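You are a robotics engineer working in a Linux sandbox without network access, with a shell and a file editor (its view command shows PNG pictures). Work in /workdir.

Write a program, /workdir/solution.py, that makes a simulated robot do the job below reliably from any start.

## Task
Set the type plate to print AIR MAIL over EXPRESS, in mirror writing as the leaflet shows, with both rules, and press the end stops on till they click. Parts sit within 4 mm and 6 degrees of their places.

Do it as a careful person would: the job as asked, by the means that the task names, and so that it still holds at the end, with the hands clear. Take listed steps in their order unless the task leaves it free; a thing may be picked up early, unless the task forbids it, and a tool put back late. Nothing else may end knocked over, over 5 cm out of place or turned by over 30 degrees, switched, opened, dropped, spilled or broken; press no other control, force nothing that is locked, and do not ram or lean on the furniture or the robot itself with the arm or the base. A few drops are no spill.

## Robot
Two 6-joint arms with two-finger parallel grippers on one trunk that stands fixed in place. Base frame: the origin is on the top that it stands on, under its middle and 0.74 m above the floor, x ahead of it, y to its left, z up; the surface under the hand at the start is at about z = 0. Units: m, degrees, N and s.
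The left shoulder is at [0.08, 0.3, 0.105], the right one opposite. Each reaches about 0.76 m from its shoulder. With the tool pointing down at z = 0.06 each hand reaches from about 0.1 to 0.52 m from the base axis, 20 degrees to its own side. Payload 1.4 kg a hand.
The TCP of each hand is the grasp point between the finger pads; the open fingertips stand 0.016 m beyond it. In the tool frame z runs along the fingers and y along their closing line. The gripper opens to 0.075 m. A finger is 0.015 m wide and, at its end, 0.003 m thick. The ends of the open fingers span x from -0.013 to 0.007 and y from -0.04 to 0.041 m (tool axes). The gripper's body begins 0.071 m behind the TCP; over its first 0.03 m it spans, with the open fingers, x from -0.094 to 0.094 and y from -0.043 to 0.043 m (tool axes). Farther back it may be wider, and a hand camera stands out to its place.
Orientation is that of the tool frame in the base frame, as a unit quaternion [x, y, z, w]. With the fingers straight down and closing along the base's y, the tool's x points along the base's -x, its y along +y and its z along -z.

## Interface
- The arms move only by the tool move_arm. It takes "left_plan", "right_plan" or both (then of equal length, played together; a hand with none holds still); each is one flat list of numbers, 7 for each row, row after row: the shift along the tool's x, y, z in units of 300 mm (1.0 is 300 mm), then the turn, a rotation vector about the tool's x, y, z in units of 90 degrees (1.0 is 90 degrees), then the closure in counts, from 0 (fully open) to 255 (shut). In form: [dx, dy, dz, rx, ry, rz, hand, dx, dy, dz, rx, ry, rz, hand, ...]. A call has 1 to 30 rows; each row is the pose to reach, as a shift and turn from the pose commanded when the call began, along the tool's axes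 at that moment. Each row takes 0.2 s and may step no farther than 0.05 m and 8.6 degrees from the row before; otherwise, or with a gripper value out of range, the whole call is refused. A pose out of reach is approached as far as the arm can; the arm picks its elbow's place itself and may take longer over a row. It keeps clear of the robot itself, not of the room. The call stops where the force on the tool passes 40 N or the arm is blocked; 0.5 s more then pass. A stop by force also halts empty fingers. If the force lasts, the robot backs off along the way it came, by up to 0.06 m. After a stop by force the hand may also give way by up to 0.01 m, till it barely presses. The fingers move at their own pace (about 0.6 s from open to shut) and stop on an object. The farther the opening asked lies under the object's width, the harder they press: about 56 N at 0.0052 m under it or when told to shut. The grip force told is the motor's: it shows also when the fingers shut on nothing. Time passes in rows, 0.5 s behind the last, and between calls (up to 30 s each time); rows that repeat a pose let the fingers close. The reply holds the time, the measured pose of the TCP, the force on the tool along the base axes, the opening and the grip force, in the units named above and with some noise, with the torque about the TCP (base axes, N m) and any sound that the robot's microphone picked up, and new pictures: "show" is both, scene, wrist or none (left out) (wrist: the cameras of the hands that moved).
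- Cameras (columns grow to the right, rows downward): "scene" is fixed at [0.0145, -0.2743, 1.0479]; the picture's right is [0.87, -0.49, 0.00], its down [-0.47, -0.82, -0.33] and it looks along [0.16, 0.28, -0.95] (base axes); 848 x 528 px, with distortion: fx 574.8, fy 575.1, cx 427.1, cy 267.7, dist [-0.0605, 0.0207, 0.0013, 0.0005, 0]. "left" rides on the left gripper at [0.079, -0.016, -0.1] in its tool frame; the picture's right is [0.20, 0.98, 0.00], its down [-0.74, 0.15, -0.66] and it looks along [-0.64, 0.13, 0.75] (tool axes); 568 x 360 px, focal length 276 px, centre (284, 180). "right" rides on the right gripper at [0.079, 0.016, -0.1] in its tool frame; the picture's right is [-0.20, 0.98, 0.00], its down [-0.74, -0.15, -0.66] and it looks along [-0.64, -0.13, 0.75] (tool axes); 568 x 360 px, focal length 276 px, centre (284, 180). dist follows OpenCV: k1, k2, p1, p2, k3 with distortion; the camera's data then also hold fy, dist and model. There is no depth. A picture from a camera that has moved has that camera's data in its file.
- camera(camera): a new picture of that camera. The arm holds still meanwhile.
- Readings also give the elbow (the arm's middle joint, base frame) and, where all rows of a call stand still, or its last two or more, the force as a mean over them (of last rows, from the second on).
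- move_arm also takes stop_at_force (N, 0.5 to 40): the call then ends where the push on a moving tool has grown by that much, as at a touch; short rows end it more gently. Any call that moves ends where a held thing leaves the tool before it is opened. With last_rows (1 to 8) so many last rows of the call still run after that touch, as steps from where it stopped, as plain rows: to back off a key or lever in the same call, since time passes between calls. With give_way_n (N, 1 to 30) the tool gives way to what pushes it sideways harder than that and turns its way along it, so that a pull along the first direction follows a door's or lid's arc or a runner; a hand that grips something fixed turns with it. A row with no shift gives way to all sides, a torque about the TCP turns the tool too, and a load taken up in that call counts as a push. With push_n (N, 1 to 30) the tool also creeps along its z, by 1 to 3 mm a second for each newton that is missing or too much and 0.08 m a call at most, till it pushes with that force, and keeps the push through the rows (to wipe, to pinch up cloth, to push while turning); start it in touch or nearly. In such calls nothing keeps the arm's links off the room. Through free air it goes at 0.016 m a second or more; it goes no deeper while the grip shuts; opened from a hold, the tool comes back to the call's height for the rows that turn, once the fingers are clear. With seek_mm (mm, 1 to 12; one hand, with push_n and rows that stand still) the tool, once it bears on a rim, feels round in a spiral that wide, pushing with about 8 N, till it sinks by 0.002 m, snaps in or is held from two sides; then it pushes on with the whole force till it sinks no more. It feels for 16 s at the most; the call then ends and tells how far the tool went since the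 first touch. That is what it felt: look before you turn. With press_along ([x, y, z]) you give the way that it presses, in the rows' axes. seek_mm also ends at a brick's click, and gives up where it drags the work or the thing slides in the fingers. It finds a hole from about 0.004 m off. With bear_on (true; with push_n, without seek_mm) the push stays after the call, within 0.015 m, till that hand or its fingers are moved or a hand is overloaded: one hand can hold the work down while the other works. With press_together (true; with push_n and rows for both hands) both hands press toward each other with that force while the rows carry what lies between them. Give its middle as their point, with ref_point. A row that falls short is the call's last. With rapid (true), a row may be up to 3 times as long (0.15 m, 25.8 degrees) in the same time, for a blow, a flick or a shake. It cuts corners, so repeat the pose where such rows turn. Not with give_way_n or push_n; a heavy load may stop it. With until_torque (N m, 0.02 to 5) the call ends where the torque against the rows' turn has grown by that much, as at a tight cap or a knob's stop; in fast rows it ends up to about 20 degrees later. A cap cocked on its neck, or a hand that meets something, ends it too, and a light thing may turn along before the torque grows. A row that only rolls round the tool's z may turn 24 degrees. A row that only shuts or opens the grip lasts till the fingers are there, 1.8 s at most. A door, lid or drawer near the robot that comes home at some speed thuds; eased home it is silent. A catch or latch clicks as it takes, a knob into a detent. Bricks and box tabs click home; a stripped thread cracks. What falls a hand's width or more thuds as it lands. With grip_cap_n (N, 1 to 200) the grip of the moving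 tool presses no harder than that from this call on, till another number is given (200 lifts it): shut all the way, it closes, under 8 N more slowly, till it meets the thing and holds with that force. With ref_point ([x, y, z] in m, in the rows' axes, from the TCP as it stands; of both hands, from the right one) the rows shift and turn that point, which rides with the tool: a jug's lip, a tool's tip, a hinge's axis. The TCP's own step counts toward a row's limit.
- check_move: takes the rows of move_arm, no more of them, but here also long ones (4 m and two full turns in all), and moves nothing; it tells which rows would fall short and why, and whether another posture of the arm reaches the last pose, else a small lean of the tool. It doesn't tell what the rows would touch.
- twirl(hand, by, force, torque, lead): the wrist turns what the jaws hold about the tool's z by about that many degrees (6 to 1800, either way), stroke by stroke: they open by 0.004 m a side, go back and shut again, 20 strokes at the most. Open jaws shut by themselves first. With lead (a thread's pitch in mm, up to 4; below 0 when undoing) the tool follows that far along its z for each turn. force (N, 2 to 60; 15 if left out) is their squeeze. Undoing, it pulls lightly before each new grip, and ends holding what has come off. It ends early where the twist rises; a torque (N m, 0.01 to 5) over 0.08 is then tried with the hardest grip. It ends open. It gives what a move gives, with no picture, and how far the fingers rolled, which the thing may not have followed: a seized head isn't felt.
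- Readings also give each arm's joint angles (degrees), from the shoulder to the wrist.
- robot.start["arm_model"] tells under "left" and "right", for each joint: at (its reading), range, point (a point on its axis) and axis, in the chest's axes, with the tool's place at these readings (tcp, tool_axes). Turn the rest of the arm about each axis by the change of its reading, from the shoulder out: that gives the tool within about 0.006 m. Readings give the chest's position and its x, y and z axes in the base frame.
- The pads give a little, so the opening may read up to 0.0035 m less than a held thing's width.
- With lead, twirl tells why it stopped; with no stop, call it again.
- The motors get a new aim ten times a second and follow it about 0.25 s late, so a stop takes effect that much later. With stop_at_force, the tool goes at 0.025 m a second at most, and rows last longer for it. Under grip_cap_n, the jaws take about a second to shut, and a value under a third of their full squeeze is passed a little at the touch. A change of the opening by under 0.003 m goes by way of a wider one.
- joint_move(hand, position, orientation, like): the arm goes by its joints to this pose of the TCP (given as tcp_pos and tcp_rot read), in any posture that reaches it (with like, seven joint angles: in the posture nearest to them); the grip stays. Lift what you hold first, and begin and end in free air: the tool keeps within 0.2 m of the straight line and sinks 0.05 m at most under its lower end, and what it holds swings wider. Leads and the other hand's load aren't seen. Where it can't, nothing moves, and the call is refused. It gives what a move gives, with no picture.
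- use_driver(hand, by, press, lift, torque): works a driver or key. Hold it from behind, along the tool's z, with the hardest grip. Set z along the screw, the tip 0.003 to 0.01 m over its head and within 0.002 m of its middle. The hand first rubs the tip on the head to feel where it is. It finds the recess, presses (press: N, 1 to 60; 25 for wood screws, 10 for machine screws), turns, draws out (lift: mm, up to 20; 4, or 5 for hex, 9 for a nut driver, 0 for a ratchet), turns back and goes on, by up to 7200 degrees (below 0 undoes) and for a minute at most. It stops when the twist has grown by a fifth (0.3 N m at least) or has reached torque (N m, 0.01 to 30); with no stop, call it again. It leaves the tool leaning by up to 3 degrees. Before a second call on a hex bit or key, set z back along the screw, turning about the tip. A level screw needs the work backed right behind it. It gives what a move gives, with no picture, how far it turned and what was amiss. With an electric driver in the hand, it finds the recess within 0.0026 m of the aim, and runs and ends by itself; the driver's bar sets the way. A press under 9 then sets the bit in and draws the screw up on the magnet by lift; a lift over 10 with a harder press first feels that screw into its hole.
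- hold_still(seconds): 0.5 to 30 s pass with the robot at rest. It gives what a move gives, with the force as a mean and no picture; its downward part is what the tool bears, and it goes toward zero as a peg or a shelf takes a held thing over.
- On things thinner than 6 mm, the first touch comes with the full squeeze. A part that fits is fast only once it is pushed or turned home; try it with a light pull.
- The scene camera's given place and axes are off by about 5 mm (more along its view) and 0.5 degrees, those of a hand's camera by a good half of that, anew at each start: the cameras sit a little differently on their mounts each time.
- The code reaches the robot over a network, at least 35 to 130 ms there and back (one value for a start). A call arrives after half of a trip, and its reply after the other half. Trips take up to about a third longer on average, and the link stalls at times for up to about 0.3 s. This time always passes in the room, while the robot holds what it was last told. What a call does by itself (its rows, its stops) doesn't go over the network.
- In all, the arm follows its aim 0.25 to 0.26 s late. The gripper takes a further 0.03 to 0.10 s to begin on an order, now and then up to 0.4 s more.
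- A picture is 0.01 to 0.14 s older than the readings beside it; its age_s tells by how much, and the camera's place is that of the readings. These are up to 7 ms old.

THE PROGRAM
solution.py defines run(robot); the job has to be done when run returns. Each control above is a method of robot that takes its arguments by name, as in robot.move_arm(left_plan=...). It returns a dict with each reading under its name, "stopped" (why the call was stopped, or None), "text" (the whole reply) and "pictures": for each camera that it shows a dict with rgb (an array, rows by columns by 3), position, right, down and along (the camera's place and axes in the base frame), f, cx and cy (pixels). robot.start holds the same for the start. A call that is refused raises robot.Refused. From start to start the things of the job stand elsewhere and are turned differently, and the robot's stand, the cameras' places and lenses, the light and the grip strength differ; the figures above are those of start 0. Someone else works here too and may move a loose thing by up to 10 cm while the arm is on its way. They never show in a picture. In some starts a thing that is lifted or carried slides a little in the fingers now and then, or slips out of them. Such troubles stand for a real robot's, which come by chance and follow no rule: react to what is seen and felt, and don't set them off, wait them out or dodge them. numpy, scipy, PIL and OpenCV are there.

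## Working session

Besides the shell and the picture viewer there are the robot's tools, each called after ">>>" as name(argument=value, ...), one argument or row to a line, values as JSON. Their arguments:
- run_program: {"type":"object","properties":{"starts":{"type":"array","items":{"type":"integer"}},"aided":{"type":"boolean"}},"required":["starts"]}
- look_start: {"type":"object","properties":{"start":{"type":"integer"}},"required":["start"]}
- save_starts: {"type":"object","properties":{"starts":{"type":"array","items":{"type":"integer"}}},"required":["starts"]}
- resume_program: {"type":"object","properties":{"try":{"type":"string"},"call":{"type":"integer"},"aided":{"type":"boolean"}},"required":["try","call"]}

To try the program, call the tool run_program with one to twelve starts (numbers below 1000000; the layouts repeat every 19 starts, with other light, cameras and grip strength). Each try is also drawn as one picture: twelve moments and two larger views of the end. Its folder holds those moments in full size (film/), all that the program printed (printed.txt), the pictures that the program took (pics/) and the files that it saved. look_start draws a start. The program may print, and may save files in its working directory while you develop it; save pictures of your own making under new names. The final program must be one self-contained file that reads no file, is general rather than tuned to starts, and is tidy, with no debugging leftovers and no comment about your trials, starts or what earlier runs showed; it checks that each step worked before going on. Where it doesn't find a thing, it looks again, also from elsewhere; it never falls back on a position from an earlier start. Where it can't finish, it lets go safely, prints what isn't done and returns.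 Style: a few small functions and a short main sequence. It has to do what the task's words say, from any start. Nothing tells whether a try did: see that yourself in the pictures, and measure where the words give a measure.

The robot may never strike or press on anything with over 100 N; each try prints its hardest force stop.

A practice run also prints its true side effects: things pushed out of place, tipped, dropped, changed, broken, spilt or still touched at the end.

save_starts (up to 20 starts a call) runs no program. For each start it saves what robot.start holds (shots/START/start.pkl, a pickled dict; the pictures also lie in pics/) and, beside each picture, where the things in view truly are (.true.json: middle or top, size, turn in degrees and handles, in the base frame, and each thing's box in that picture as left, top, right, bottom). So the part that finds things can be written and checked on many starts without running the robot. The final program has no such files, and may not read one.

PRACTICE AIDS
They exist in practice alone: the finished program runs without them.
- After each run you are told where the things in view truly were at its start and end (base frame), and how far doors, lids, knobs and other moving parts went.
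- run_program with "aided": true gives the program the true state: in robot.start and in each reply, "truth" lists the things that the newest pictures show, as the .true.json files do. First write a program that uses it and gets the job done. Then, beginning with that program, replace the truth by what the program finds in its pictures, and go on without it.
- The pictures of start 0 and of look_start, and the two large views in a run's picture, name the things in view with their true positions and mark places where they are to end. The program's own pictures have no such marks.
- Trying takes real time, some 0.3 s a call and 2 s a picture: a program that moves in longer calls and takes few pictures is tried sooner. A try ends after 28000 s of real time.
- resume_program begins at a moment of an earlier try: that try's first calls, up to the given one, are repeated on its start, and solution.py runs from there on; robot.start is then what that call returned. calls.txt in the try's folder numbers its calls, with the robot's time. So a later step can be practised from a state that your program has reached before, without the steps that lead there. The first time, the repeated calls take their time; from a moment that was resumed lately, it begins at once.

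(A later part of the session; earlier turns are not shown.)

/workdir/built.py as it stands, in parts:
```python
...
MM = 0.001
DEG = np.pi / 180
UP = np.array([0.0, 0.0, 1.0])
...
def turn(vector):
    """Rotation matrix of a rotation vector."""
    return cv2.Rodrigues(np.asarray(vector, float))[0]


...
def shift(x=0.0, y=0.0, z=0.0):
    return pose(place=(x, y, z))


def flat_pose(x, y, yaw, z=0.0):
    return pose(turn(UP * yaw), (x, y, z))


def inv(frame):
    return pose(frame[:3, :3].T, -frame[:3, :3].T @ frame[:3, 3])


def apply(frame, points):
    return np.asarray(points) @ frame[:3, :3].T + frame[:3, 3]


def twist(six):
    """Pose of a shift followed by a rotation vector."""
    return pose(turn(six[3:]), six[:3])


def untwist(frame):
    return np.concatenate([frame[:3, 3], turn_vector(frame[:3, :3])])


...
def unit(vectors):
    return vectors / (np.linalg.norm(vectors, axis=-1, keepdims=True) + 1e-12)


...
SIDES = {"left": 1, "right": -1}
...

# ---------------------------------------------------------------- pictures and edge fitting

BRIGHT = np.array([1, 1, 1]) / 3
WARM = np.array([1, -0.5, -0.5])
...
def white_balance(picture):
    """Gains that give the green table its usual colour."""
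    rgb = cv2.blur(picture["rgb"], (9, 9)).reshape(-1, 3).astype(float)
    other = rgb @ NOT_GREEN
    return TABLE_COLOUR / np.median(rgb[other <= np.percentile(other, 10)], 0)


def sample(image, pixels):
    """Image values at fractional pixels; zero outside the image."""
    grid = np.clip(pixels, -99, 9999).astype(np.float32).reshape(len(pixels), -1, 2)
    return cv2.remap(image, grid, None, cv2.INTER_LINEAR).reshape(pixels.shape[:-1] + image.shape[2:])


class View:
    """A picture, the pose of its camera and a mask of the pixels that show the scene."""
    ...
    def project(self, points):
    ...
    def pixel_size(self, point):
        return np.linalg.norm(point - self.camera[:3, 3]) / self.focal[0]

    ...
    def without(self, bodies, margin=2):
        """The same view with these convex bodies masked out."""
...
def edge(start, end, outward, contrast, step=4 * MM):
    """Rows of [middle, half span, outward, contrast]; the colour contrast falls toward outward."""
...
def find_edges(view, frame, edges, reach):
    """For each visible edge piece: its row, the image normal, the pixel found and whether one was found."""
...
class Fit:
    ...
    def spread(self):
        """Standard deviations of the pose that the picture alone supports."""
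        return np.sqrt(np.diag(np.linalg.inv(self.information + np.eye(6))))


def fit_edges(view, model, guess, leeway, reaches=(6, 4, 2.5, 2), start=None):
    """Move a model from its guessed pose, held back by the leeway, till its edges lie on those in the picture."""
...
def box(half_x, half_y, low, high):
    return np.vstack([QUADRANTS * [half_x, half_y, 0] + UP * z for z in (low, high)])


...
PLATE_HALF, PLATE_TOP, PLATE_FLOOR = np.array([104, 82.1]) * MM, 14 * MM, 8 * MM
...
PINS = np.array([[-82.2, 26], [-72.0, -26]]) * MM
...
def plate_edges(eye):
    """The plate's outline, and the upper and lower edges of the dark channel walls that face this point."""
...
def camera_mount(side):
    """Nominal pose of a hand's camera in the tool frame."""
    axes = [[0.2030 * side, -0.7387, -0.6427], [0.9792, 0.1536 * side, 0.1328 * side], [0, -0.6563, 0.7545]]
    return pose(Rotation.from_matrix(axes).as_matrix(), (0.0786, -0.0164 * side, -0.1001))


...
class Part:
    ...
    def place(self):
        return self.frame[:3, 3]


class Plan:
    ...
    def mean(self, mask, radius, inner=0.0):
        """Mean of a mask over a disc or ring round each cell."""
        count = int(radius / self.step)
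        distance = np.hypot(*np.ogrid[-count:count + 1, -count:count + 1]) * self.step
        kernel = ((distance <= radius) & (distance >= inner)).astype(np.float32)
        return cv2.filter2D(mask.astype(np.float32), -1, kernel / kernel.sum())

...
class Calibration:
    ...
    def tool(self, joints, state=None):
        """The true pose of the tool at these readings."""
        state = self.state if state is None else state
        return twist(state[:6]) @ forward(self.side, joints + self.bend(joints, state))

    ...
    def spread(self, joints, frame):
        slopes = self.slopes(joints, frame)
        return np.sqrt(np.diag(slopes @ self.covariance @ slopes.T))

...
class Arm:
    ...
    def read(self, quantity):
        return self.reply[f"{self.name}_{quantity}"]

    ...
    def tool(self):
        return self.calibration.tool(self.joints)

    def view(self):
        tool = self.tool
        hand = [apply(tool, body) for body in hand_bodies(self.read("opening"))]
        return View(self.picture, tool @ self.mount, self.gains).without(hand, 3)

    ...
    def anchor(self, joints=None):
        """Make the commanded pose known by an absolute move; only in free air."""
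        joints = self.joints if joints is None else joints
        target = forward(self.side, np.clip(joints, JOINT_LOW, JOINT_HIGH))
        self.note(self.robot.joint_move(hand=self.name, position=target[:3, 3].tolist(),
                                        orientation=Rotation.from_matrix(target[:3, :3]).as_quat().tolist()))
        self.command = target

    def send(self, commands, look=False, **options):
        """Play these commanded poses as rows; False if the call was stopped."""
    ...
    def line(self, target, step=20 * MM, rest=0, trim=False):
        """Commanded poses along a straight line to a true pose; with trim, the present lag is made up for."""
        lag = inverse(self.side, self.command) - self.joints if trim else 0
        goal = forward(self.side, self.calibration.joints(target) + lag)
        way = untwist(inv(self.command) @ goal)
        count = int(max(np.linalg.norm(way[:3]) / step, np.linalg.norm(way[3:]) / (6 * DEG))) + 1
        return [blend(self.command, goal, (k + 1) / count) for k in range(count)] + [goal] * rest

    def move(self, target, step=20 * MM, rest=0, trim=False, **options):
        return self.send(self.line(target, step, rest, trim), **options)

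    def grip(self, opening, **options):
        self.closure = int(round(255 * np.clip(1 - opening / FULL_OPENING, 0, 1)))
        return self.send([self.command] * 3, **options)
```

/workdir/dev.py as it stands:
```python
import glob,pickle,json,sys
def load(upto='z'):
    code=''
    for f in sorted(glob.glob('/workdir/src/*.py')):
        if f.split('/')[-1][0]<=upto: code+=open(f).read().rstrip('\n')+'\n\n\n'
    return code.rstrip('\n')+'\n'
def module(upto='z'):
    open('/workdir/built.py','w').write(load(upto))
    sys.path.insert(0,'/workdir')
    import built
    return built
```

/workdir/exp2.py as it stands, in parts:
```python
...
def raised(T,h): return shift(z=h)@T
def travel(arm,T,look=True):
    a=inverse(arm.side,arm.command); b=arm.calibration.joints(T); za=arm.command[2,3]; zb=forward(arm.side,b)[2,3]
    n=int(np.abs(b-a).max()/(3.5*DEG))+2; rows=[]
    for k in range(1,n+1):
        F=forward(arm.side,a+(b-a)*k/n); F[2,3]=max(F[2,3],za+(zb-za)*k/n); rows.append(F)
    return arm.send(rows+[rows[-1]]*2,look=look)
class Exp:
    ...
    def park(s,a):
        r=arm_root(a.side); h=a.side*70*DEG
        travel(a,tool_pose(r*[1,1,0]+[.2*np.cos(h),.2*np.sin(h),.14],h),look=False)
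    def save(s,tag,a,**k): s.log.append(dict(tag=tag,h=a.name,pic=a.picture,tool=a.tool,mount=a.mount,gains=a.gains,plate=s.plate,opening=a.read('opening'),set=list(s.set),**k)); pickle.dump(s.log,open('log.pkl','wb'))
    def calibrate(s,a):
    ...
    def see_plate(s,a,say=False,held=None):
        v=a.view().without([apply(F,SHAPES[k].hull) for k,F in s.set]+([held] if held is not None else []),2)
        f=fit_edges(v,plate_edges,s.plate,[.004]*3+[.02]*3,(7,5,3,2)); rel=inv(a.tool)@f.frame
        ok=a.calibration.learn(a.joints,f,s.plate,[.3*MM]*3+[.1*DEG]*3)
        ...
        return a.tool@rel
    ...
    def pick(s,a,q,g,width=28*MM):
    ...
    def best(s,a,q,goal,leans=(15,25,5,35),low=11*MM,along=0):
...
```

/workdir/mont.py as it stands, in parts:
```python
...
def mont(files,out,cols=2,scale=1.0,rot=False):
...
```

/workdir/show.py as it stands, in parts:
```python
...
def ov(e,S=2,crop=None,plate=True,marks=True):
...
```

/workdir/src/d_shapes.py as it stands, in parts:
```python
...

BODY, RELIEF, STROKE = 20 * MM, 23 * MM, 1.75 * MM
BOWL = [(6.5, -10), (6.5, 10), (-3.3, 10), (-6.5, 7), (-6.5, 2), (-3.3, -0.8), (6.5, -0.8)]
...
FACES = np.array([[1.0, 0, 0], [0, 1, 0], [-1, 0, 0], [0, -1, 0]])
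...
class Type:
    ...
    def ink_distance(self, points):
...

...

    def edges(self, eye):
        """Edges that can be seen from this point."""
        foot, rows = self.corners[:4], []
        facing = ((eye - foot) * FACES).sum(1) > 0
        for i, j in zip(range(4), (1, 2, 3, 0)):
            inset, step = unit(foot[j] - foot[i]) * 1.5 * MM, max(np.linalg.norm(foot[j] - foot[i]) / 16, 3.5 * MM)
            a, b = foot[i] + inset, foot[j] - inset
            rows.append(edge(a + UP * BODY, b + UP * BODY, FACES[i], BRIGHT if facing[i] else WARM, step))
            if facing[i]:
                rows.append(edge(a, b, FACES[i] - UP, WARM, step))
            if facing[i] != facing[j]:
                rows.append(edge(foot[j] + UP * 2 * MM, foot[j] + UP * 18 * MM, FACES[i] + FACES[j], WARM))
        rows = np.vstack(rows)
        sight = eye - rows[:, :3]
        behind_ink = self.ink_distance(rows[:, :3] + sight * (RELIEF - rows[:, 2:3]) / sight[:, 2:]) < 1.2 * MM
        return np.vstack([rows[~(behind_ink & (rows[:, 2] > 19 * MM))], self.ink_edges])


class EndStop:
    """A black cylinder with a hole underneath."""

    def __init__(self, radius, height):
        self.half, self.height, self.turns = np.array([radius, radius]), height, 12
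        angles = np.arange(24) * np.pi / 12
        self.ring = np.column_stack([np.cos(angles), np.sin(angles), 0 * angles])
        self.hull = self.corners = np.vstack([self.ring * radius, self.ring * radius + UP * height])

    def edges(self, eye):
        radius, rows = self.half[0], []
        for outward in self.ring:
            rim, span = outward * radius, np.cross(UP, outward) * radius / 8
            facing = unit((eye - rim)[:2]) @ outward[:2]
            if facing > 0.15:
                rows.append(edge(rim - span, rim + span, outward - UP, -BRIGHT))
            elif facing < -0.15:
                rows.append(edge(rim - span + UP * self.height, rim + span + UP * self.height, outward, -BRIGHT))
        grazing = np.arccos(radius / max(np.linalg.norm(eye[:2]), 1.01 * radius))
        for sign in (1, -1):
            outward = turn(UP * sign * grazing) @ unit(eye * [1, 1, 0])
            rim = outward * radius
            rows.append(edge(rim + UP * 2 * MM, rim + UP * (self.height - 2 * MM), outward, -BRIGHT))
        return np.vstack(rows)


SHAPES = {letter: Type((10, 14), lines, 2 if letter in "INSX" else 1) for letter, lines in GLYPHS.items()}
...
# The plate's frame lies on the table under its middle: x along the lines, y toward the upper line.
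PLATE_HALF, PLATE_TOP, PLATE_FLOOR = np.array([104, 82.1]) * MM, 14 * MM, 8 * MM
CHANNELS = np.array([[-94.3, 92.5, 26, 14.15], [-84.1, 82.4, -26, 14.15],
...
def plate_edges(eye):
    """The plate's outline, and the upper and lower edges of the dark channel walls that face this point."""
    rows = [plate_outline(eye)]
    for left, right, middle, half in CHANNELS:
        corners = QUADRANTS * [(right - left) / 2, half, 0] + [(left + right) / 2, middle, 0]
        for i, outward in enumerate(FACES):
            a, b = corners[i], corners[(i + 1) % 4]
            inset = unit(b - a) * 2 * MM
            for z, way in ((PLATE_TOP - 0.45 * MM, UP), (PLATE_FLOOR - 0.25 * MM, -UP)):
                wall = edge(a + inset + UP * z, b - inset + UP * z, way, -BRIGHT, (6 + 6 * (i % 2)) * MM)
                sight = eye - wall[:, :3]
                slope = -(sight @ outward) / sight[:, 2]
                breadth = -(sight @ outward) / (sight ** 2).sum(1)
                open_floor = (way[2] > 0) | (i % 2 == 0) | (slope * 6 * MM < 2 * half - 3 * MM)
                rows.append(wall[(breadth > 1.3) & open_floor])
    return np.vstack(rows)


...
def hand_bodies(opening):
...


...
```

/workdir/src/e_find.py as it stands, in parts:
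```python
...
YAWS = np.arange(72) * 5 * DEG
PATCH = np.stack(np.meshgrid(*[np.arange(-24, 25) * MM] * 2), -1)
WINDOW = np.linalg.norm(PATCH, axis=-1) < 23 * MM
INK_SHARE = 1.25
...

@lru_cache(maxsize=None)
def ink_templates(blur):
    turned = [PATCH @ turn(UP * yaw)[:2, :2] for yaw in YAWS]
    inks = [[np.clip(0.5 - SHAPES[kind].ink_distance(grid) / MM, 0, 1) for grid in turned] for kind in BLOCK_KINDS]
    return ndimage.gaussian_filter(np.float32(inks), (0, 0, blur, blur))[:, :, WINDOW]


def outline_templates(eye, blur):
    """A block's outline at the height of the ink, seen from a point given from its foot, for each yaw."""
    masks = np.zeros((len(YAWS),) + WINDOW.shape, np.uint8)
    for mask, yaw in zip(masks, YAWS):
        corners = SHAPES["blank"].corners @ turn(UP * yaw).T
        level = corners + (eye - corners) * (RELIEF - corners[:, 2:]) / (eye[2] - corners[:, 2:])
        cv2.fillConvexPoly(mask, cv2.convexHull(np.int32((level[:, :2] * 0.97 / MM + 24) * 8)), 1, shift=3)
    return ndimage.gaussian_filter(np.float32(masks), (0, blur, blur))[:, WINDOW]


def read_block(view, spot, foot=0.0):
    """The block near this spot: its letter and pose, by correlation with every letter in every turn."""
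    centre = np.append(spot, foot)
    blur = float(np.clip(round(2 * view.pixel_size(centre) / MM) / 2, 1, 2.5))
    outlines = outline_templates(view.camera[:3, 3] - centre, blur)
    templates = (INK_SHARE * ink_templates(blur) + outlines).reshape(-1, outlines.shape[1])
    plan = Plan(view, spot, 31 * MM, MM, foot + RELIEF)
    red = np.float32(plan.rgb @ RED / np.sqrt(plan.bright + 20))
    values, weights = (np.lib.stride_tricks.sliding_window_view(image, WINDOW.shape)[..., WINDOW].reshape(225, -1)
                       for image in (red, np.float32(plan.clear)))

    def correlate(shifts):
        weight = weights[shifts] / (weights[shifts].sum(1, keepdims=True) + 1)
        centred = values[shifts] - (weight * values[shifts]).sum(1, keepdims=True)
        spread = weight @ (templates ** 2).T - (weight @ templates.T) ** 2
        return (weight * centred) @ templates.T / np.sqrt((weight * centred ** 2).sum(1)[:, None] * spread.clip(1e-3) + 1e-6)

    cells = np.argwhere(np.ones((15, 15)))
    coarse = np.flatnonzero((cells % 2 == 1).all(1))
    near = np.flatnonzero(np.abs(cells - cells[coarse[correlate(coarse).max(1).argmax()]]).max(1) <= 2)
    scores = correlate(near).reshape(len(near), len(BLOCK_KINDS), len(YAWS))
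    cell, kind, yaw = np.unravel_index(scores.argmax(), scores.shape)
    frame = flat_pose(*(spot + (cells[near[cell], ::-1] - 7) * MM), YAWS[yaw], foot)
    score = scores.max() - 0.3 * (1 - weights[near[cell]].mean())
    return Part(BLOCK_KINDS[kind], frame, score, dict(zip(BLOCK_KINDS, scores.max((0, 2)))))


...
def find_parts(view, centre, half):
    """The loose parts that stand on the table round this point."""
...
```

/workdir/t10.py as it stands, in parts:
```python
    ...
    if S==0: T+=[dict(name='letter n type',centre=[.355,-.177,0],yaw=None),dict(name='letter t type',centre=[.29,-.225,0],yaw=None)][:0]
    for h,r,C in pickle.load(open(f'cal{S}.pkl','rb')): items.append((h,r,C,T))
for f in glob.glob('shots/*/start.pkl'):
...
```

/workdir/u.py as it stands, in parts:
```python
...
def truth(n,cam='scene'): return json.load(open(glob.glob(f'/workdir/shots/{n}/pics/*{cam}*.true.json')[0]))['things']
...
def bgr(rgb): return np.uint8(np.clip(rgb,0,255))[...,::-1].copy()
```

View /workdir/v/m.png

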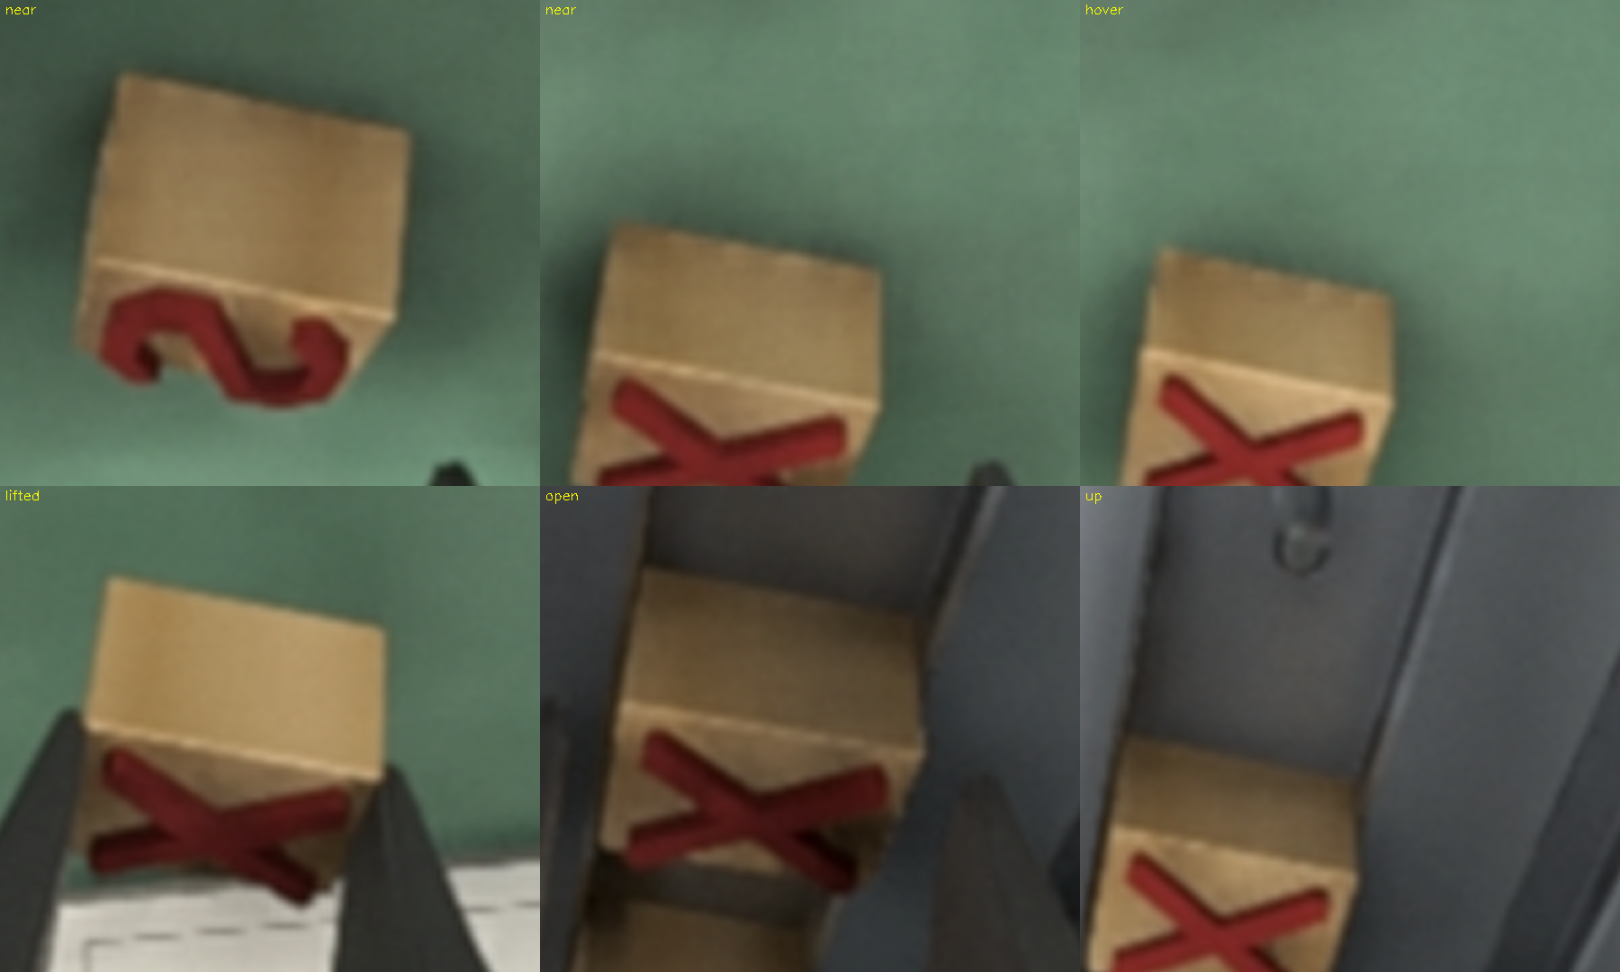

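```bash
cd /workdir && python3 - <<'E'
s=open('src/d_shapes.py').read()
a=s.index("    def edges(self, eye):\n        \"\"\"Edges that can be seen"); b=s.index("class EndStop")
s=s[:a]+'''    def behind_ink(self, points, eye):
        """Whether the raised strokes stand between these points on the shoulder and the eye."""
        sight = eye - points
        steps = sight * (RELIEF - BODY) / np.maximum(sight[:, 2:], 0.01)
        return self.ink_distance(points + np.linspace(0, 1, 5)[:, None, None] * steps).min(0) < 0.7 * MM

    def edges(self, eye):
        """Edges that can be seen from this point."""
        foot, sides, shoulder = self.corners[:4], [], []
        facing = ((eye - foot) * FACES).sum(1) > 0
        for i, j in zip(range(4), (1, 2, 3, 0)):
            inset, step = unit(foot[j] - foot[i]) * 1.5 * MM, max(np.linalg.norm(foot[j] - foot[i]) / 24, 3.5 * MM)
            a, b, top = foot[i] + inset, foot[j] - inset, UP * BODY - FACES[i] * BEVEL
            if facing[i]:
                sides.append(edge(a, b, FACES[i] - UP, WARM, step))
                sides.append(edge(a + UP * (BODY - 2 * BEVEL), b + UP * (BODY - 2 * BEVEL), FACES[i] - UP, BRIGHT, 2 * step))
                shoulder.append(edge(a + top - FACES[i] * BEVEL, b + top - FACES[i] * BEVEL, UP - FACES[i], BRIGHT, 2 * step))
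            else:
                shoulder.append(edge(a + top, b + top, FACES[i], WARM, step))
            if facing[i] != facing[j]:
                corner = foot[j] - (FACES[i] + FACES[j]) * BEVEL / 2
                sides.append(edge(corner + UP * 1.5 * MM, corner + UP * 18 * MM, FACES[i] + FACES[j], WARM, 2.5 * MM))
        shoulder, ink = np.vstack(shoulder), self.ink_edges.copy()
        toward = ((eye - ink[:, :3]) * ink[:, 6:9]).sum(1) > 0
        ink[toward, 2] = BODY
        beyond = ink[:, :3] + (eye - ink[:, :3]) * (BODY - ink[:, 2:3]) / np.maximum(eye[2] - ink[:, 2:3], 0.01)
        beyond[~toward] += (eye - beyond[~toward]) * 0
        covered = self.behind_ink(beyond + 1.6 * MM * ink[:, 6:9], eye)
        return np.vstack(sides + [shoulder[~self.behind_ink(shoulder[:, :3], eye)], ink[~covered]])


'''+s[b:]
s=s.replace("        beyond[~toward] += (eye - beyond[~toward]) * 0\n","")
s=s.replace("BODY, RELIEF, STROKE = 20 * MM, 23 * MM, 1.75 * MM","BODY, RELIEF, STROKE, BEVEL = 20 * MM, 23 * MM, 1.75 * MM, 0.3 * MM")
open('src/d_shapes.py','w').write(s)
s=open('src/e_find.py').read()
a=s.index("@lru_cache"); b=s.index("def outline_templates")
s=s[:a]+'''@lru_cache(maxsize=None)
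def letter_faces():
    """One tall image of every letter's face in every turn."""
    turned = [PATCH @ turn(UP * yaw)[:2, :2] for yaw in YAWS]
    return np.float32(np.vstack([np.clip(0.5 - SHAPES[kind].ink_distance(grid) / MM, 0, 1)
                                 for kind in BLOCK_KINDS for grid in turned]))


def ink_templates(eye, blur):
    """The letters with their red walls, seen from a point given from the block's foot."""
    slant = np.clip(-eye[:2] / eye[2] * (RELIEF - BODY) / MM, -8, 8)
    walls = cv2.line(np.zeros((17, 17), np.uint8), (8, 8), np.int32(np.round(8 + slant)).tolist(), 1)
    inks = cv2.GaussianBlur(cv2.dilate(letter_faces(), walls), (0, 0), blur)
    return inks.reshape(len(BLOCK_KINDS), len(YAWS), -1)[:, :, WINDOW.ravel()]


'''+s[b:]
s=s.replace('''    blur = float(np.clip(round(2 * view.pixel_size(centre) / MM) / 2, 1, 2.5))
    outlines = outline_templates(view.camera[:3, 3] - centre, blur)
    templates = (INK_SHARE * ink_templates(blur) + outlines)''','''    eye, blur = view.camera[:3, 3] - centre, float(np.clip(view.pixel_size(centre) / MM, 1, 2.5))
    outlines = outline_templates(eye, blur)
    templates = (INK_SHARE * ink_templates(eye, blur) + outlines)''')
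open('src/e_find.py','w').write(s)
E
cat > t17.py <<'E'
from show import *
U=np.r_[[1/MM]*3,[1/DEG]*3]
L=pickle.load(open('runs/008_start0/log.pkl','rb')); ims=[]
def vw(e): T=e['tool']; return View(e['pic'],T@e['mount'],e['gains']).without([apply(T,b) for b in hand_bodies(e['opening'])],3)
for e in L:
    v=vw(e)
    if e['tag'] in('hover','near','cal'):
        t=time.time(); P=find_parts(v,e['tool'][:3,3],.2); t=time.time()-t
        for p in P:
            if np.linalg.norm(p.place-v.camera[:3,3])>.25: continue
            f=fit_edges(v,SHAPES[p.kind].edges,p.frame,[.005]*3+[.05]*3,(4,3,2,2)); up=f.frame[:3,2]; d=unit((p.place-v.camera[:3,3])*[1,1,0])
            print(e['tag'],e.get('kind'),p.kind,f'{p.score:.2f} hits {f.hits} {f.share:.2f} dist {np.linalg.norm(p.place-v.camera[:3,3]):.3f} z {f.frame[2,3]/MM:.1f} tilt away {up@d/DEG:.1f} side {up@np.cross(UP,d)/DEG:.1f}',f.spread()*U,f'{t:.2f}')
            if p.kind==e.get('kind'): e['frame']=f.frame
    if e['tag'] in ('lifted','over','mouth','down'):
        f=fit_edges(v,SHAPES[e['kind']].edges,e['tool']@e['H'],[.005]*3+[.05]*3,(5,4,3,2,2)); e['H']=inv(e['tool'])@f.frame
        print(e['tag'],e['kind'],f.hits,round(f.share,2),f.frame[2,3]/MM//.1/10,e['H'][:3,3]/MM,f.frame[:2,2]/DEG)
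mont([ov(L[i],4,(235,60,360,190),plate=False) for i in (4,5,15,16,26,27,37,38)],'v/m.png',4,.8)
E
python3 t17.py
```

```text
cal None X 0.96 hits 48 0.77 dist 0.243 z -3.2 tilt away -0.9 side 0.7 [0.94 0.15 0.86 0.6  0.93 0.68] 0.09
hover S S 0.97 hits 53 0.78 dist 0.179 z 0.4 tilt away -0.7 side 0.3 [0.6  0.14 0.59 0.46 0.73 0.69] 0.19
hover S T 0.95 hits 44 0.80 dist 0.231 z -0.8 tilt away -0.8 side 0.4 [0.62 1.06 0.68 0.91 0.74 0.97] 0.19
hover S T 0.97 hits 44 0.80 dist 0.229 z -0.8 tilt away -0.6 side 0.5 [0.62 1.07 0.68 0.91 0.73 0.96] 0.19
near S S 0.93 hits 49 0.78 dist 0.158 z -0.6 tilt away 0.7 side 0.8 [0.59 0.15 0.35 0.46 0.78 0.76] 0.18
near S T 0.80 hits 16 0.29 dist 0.223 z -0.8 tilt away 1.7 side -0.9 [0.62 4.32 1.29 1.26 1.59 1.55] 0.18
lifted S 26 0.76 43.2 [11.59 -0.09 27.46] [-0.63  1.34]
over S 25 0.74 50.7 [11.38  0.04 28.65] [-0.19 -4.63]
mouth S 25 0.71 17.6 [12.04 -0.3  26.66] [-0.3  -1.28]
down S 27 0.75 17.3 [11.91 -0.28 27.58] [-0.1  -2.77]
down S 28 0.76 16.6 [11.92 -0.29 27.38] [-0.14 -2.11]
down S 27 0.73 15.7 [12.01 -0.25 27.09] [-0.75 -1.72]
down S 26 0.72 14.7 [12.13 -0.31 26.53] [-0.62 -0.91]
hover T S 0.97 hits 41 0.80 dist 0.213 z -1.8 tilt away 1.3 side -0.1 [0.3  1.05 0.61 0.79 0.6  0.61] 0.15
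hover T T 0.98 hits 45 0.79 dist 0.175 z -2.1 tilt away -0.1 side 1.1 [0.68 0.15 0.57 0.72 0.68 0.78] 0.15
hover T N 0.88 hits 24 0.75 dist 0.165 z -2.4 tilt away -0.2 side 0.1 [0.66 0.79 0.64 0.9  0.94 0.65] 0.15
near T T 0.80 hits 26 0.47 dist 0.205 z -0.7 tilt away 5.2 side -0.6 [0.31 3.13 0.64 0.86 0.83 0.71] 0.17
near T L 0.92 hits 45 0.78 dist 0.155 z -2.4 tilt away 1.1 side 0.8 [0.76 0.16 0.38 0.71 0.61 0.93] 0.17
near T S 0.90 hits 43 0.86 dist 0.190 z -1.4 tilt away 1.1 side -0.1 [0.32 1.16 0.44 0.69 0.57 0.68] 0.17
near T N 0.90 hits 47 0.81 dist 0.139 z -2.4 tilt away -0.4 side 0.1 [0.18 0.29 0.22 0.4  0.31 0.34] 0.17
lifted T 23 0.82 51.7 [ 9.14  0.01 27.21] [-1.01  4.17]
over T 23 0.85 53.5 [ 9.38 -0.11 26.53] [-0.33 -0.49]
mouth T 24 0.86 18.1 [ 9.56 -0.39 26.31] [-0.06 -0.7 ]
down T 24 0.86 15.7 [ 9.45 -0.12 26.52] [-0.71 -0.86]
down T 24 0.86 13.1 [ 9.5  -0.55 26.47] [ 0.58 -0.62]
down T 22 0.79 10.3 [ 9.25 -0.35 26.81] [-0.   -0.59]
down T 21 0.75 8.6 [ 9.12 -0.43 27.05] [ 0.21 -0.74]
hover N rule 1.00 hits 53 0.70 dist 0.208 z -1.7 tilt away -0.9 side -0.8 [5.9  0.99 1.83 0.89 1.16 0.77] 0.13
hover N T 0.93 hits 42 0.72 dist 0.231 z -0.4 tilt away 1.2 side 0.3 [0.42 1.64 0.9  1.01 0.75 0.76] 0.13
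hover N S 0.97 hits 42 0.84 dist 0.228 z -1.9 tilt away 2.4 side 0.5 [0.42 1.6  0.8  0.95 0.76 0.78] 0.13
hover N N 0.97 hits 45 0.76 dist 0.175 z -2.5 tilt away 0.6 side 0.9 [0.66 0.13 0.61 0.67 0.71 0.69] 0.13
near N rule 1.00 hits 59 0.63 dist 0.184 z -2.4 tilt away -1.1 side 0.0 [4.15 0.72 0.83 0.89 0.52 0.56] 0.15
near N blank 0.77 hits 22 0.88 dist 0.221 z -1.0 tilt away -2.9 side 0.5 [1.6  3.49 1.4  1.35 1.87 2.07] 0.15
near N blank 0.81 hits 38 0.83 dist 0.157 z 0.7 tilt away -5.7 side 0.0 [0.56 0.33 0.36 0.84 0.67 1.31] 0.15
near N N 0.85 hits 39 0.80 dist 0.148 z -1.6 tilt away 1.6 side -0.6 [0.67 0.29 0.29 0.76 0.7  1.14] 0.15
lifted N 25 0.78 46.8 [11.68 -0.32 31.6 ] [ 1.07 -1.39]
over N 24 0.75 49.6 [13.1  -0.47 29.5 ] [0.97 0.3 ]
mouth N 15 0.65 19.2 [19.82 -3.16 18.36] [ 0.73 -1.65]
down N 18 0.69 16.8 [17.75 -2.36 22.27] [1.15 0.79]
down N 18 0.53 16.7 [16.03 -1.69 23.98] [ 2.03 -0.93]
down N 12 0.46 12.2 [16.97 -1.92 21.71] [1.28 1.65]
down N 12 0.46 11.6 [16.61 -2.06 21.06] [0.75 4.15]
hover X X 0.97 hits 49 0.78 dist 0.191 z -2.5 tilt away -1.0 side 0.4 [0.53 0.14 0.83 0.63 0.69 0.64] 0.07
hover X A 0.88 hits 32 0.86 dist 0.183 z -0.9 tilt away 0.8 side -0.8 [0.38 1.11 1.1  1.39 0.73 0.63] 0.07
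near X X 0.96 hits 51 0.84 dist 0.162 z -2.6 tilt away -0.2 side 0.4 [0.55 0.13 0.6  0.63 0.73 0.67] 0.07
near X A 0.95 hits 50 0.82 dist 0.152 z -2.0 tilt away -0.6 side -0.6 [0.08 0.3  0.36 0.57 0.26 0.24] 0.07
lifted X 28 0.78 45.0 [ 2.27  0.17 34.25] [-0.28  0.31]
over X 28 0.78 51.6 [ 2.47  0.01 34.2 ] [ 1.53 -3.62]
mouth X 28 0.78 15.6 [ 2.8  -0.27 33.64] [ 0.91 -2.65]
down X 28 0.78 12.7 [ 2.19 -0.18 34.86] [ 2.02 -3.45]
down X 32 0.89 10.2 [ 2.24 -0.15 34.81] [ 1.8  -3.45]
down X 29 0.81 7.9 [ 2.11 -0.02 34.76] [ 1.58 -3.27]
down X 32 0.89 6.9 [ 1.91 -0.06 35.  ] [ 1.74 -3.16]
```

View /workdir/v/m.png

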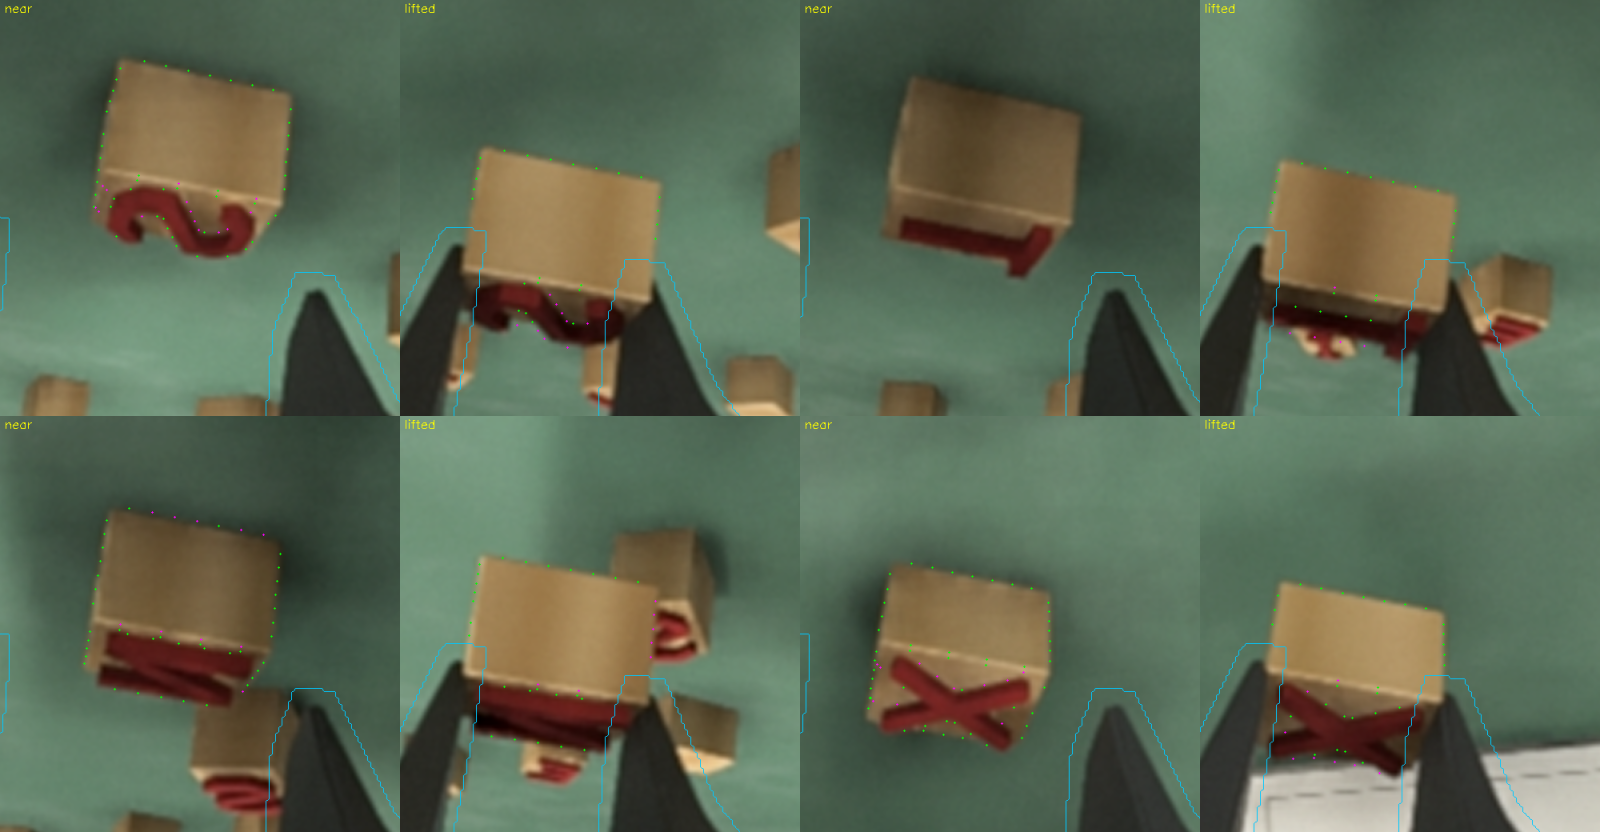

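```bash
cd /workdir && cat > t18.py <<'E'
from show import *
import built
from scipy.optimize import least_squares
built.PLATE_TOP=15*MM; built.PLATE_FLOOR=9*MM; built.PLATE_HULL=box(*PLATE_HALF,0,15*MM)
V=[]
for S in (0,5,10):
    for h,r,C in pickle.load(open(f'cal{S}.pkl','rb')):
        p=r['pictures'][h]; T=C@inv(camera_mount(SIDES[h])); v=View(p,C,white_balance(p)).without([apply(T,b) for b in hand_bodies(.075)],12)
        x=truth(S)[0]; f=fit_edges(v,built.plate_edges,flat_pose(*x['centre'][:2],x['yaw']*DEG),[.01]*3+[.05]*3,(8,5,3,2))
        if f.share>.85 and f.hits>70: V.append((v,f.frame))
print(len(V))
obs=[]
for v,F in V:
    e,n,t,f=find_edges(v,F,built.plate_edges(apply(inv(F),v.camera[:3,3])),2.5); obs.append((e[f],n[f],t[f]))
# per edge line: horizontal offset; per class: height
def key(e):
    ax=0 if abs(e[3])<1e-9 else 1
    return (ax,round(e[ax]*1e3,1),round(e[2]*1e3,1),round(e[1]*1e3/26) if ax==0 and abs(e[0])<.1 else 0)
keys=sorted({key(r) for e,_,_ in obs for r in e}); zs=sorted({k[2] for k in keys})
idx=[np.array([keys.index(key(r)) for r in e]) for e,_,_ in obs]
def res(x,w=1):
    out=[]
    for i,((v,F),(e,n,t)) in enumerate(zip(V,obs)):
        P=e[:,:3].copy(); k=idx[i]; ax=np.array([keys[j][0] for j in k]); P[np.arange(len(P)),ax]+=x[k]*MM; P[:,2]+=x[len(keys)+np.array([zs.index(keys[j][2]) for j in k])]*MM
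        o=len(keys)+len(zs)+6*i; out.append(((v.project(apply(F@twist(x[o:o+6]*MM),P))-t)*n).sum(1))
    return np.r_[np.concatenate(out),x[:len(keys)]*1.5,x[len(keys):len(keys)+len(zs)]*np.where(np.array(zs)==15,30,.3)]
s=least_squares(res,np.zeros(len(keys)+len(zs)+6*len(V)),loss='soft_l1',f_scale=.4,max_nfev=6)
cnt=np.bincount(np.concatenate(idx))
print([(z,round(z+d,2)) for z,d in zip(zs,s.x[len(keys):])],np.std(s.fun))
print([(k,round(float(d),2),int(c)) for k,d,c in zip(keys,s.x,cnt)])
# mosaic at floor level
ims=[]
for z in (9,21):
  acc=0;w=0
  for i,(v,F) in enumerate(V):
    o=len(keys)+len(zs)+6*i; F=F@twist(s.x[o:o+6]*MM)
    g=np.stack(np.meshgrid(np.arange(-100,-50,.1)*MM,np.arange(-45,45,.1)*MM,[z*MM]),-1)[:,:,0]; px=v.project(apply(F,g)); c=sample(v.clear,px)
    acc=acc+sample(v.rgb,px)*c[...,None]; w=w+c[...,None]
  im=bgr(acc/(w+1e-6)*2)
  for p in PINS: cv2.drawMarker(im,(int((p[0]/MM+100)*10),int((p[1]/MM+45)*10)),(0,0,255),0,100,1)
  ims.append(im)
mont(ims,'v/m.png',2,.8)
E
python3 t18.py
```

```text
69
[(np.float64(0.0), np.float64(0.61)), (np.float64(8.8), np.float64(8.47)), (np.float64(14.6), np.float64(14.2)), (np.float64(15.0), np.float64(14.93))] 0.265861084569291
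[((0, np.float64(-104.0), np.float64(0.0), 0), 0.22, 6), ((0, np.float64(-104.0), np.float64(15.0), 0), 0.03, 286), ((0, np.float64(-94.3), np.float64(8.8), 1), 0.35, 77), ((0, np.float64(-94.3), np.float64(14.6), 1), -0.4, 79), ((0, np.float64(-84.1), np.float64(8.8), -1), 0.4, 77), ((0, np.float64(-84.1), np.float64(14.6), -1), -0.36, 75), ((0, np.float64(-80.2), np.float64(8.8), -3), 0.44, 15), ((0, np.float64(-80.2), np.float64(8.8), 3), 0.05, 22), ((0, np.float64(-80.2), np.float64(14.6), -3), -0.25, 15), ((0, np.float64(-80.2), np.float64(14.6), 3), -0.26, 23), ((0, np.float64(80.2), np.float64(8.8), -3), 0.03, 31), ((0, np.float64(80.2), np.float64(8.8), 3), 0.14, 32), ((0, np.float64(80.2), np.float64(14.6), -3), 0.42, 31), ((0, np.float64(80.2), np.float64(14.6), 3), 0.19, 34), ((0, np.float64(82.4), np.float64(8.8), -1), -0.16, 125), ((0, np.float64(82.4), np.float64(14.6), -1), 0.17, 124), ((0, np.float64(92.5), np.float64(8.8), 1), -0.29, 110), ((0, np.float64(92.5), np.float64(14.6), 1), 0.02, 108), ((0, np.float64(104.0), np.float64(15.0), 0), 0.02, 352), ((1, np.float64(-82.1), np.float64(0.0), 0), 0.28, 18), ((1, np.float64(-82.1), np.float64(15.0), 0), -0.03, 212), ((1, np.float64(-73.1), np.float64(8.8), 0), 0.36, 48), ((1, np.float64(-73.1), np.float64(14.6), 0), -0.38, 51), ((1, np.float64(-62.9), np.float64(8.8), 0), -0.18, 33), ((1, np.float64(-62.9), np.float64(14.6), 0), 0.23, 40), ((1, np.float64(-40.2), np.float64(8.8), 0), 0.38, 22), ((1, np.float64(-40.2), np.float64(14.6), 0), -0.28, 16), ((1, np.float64(-11.9), np.float64(8.8), 0), -0.16, 305), ((1, np.float64(-11.9), np.float64(14.6), 0), 0.24, 326), ((1, np.float64(11.9), np.float64(8.8), 0), 0.38, 8), ((1, np.float64(11.9), np.float64(14.6), 0), -0.32, 6), ((1, np.float64(40.2), np.float64(8.8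), 0), -0.1, 724), ((1, np.float64(40.2), np.float64(14.6), 0), 0.27, 723), ((1, np.float64(73.1), np.float64(8.8), 0), 0.01, 571), ((1, np.float64(73.1), np.float64(14.6), 0), 0.29, 670), ((1, np.float64(82.1), np.float64(15.0), 0), 0.09, 733)]
```

View /workdir/v/m.png

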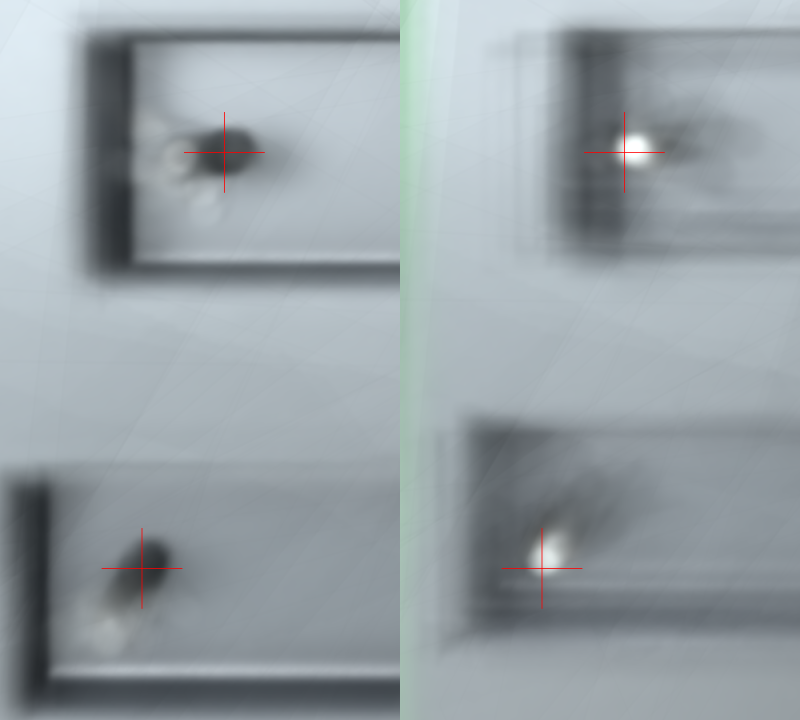

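```bash
cd /workdir && python3 - <<'E'
s=open('src/d_shapes.py').read()
s=s.replace("14 * MM, 8 * MM","15 * MM, 9 * MM")
s=s.replace('''            for z, way in ((PLATE_TOP - 0.45 * MM, UP), (PLATE_FLOOR - 0.25 * MM, -UP)):
                wall = edge(a + inset + UP * z, b - inset + UP * z, way, -BRIGHT, (6 + 6 * (i % 2)) * MM)''','''            for z, way in ((PLATE_TOP - 0.75 * MM, UP), (PLATE_FLOOR - 0.45 * MM, -UP)):
                offset = UP * z + outward * way[2] * 0.25 * MM
                wall = edge(a + inset + offset, b - inset + offset, way, -BRIGHT, (6 + 6 * (i % 2)) * MM)''')
open('src/d_shapes.py','w').write(s)
E
cat > t19.py <<'E'
from show import *
V=[]
for S in (0,5,10):
    for h,r,C in pickle.load(open(f'cal{S}.pkl','rb')):
        p=r['pictures'][h]; T=C@inv(camera_mount(SIDES[h])); v=View(p,C,white_balance(p)).without([apply(T,b) for b in hand_bodies(.075)],12)
        x=truth(S)[0]; f=fit_edges(v,plate_edges,flat_pose(*x['centre'][:2],x['yaw']*DEG),[.01]*3+[.05]*3,(8,5,3,2))
        if f.share>.85 and f.hits>70: V.append((v,f.frame))
for pin in PINS:
    A=[];b=[];E=[]
    for v,F in V:
        g=np.stack(np.meshgrid(np.arange(-4,4,.1)*MM+pin[0],np.arange(-4,4,.1)*MM+pin[1],[20.3*MM]),-1)[:,:,0]; px=v.project(apply(F,g))
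        if sample(v.clear,px).min()<1: continue
        im=cv2.GaussianBlur(sample(v.rgb,px)@BRIGHT,(0,0),6); 
        if im.max()<1.2*np.median(im): continue
        w=np.clip(im-(im.max()+np.median(im))/2,0,None); c=(g*w[...,None]).sum((0,1))/w.sum(); eye=apply(inv(F),v.camera[:3,3]); d=unit(c-eye)
        M=np.eye(3)-np.outer(d,d); A.append(M); b.append(M@c); E.append((c,d))
    x=np.linalg.lstsq(np.vstack(A),np.concatenate(b),rcond=None)[0]
    for _ in range(3):
        r=np.array([np.linalg.norm(M@x-bb) for M,bb in zip(A,b)]); k=r<max(.4*MM,np.median(r)*1.5)
        x=np.linalg.lstsq(np.vstack([M for M,kk in zip(A,k) if kk]),np.concatenate([M for M,kk in zip(b,k) if kk]),rcond=None)[0]
    print(len(A),k.sum(),x/MM,np.median(r)/MM,np.mean([d for c,d in E],0),np.std([d for c,d in E],0))
E
python3 t19.py
cat > solution.py <<'E'
exec(open('/workdir/exp2.py').read())
def run(robot):
    s=Exp(robot)
    for name,pin in (('left',1),('right',0)):
        a=s.arms[name]; s.calibrate(a)
        q=max([q for q in s.parts if q.kind=='stop'],key=lambda q:q.place[1]*a.side)
        slot=shift(*PINS[pin],PLATE_FLOOR); g,slot=s.best(a,q,slot,leans=(10,20,0,30),low=8*MM)
        H=s.pick(a,q,g,20*MM)
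        if H is None: continue
        travel(a,raised(s.plate@slot@inv(H),.045)); s.save('over',a,H=H,kind='stop'); P=s.see_plate(a,True,apply(a.tool@H,SHAPES['stop'].hull))
        for k in range(3):
            a.move(P@slot@shift(z=15*MM)@inv(H),rest=2,look=True,trim=k>0); P=s.see_plate(a,False,apply(a.tool@H,SHAPES['stop'].hull)); print('  mouth',untwist(inv(P@slot)@a.tool@H)*U)
        s.save('mouth',a,H=H,kind='stop')
        down=a.tool[:3,:3].T@-UP
        a.send([a.command]*3,look=True,push_n=20,seek_mm=4,press_along=down.tolist()); print(a.reply['text'])
        P=s.see_plate(a,False,apply(a.tool@H,SHAPES['stop'].hull)); print('  end',untwist(inv(P@slot)@a.tool@H)*U); s.save('down',a,H=H,kind='stop')
        a.grip(32*MM,look=True); s.save('open',a,frame=P@slot,kind='stop'); a.send([raised(a.command,z) for z in (.015,.03,.05,.05)],look=True); s.save('up',a,frame=P@slot,kind='stop')
        a.anchor(); s.park(a)
E
```

```text
31 22 [-82.29  26.07  19.  ] 0.32118205435331687 [-0.23  0.52 -0.76] [0.27 0.11 0.09]
30 27 [-72.09 -26.1   19.07] 0.2221041263401954 [-0.41  0.14 -0.78] [0.37 0.24 0.11]
```

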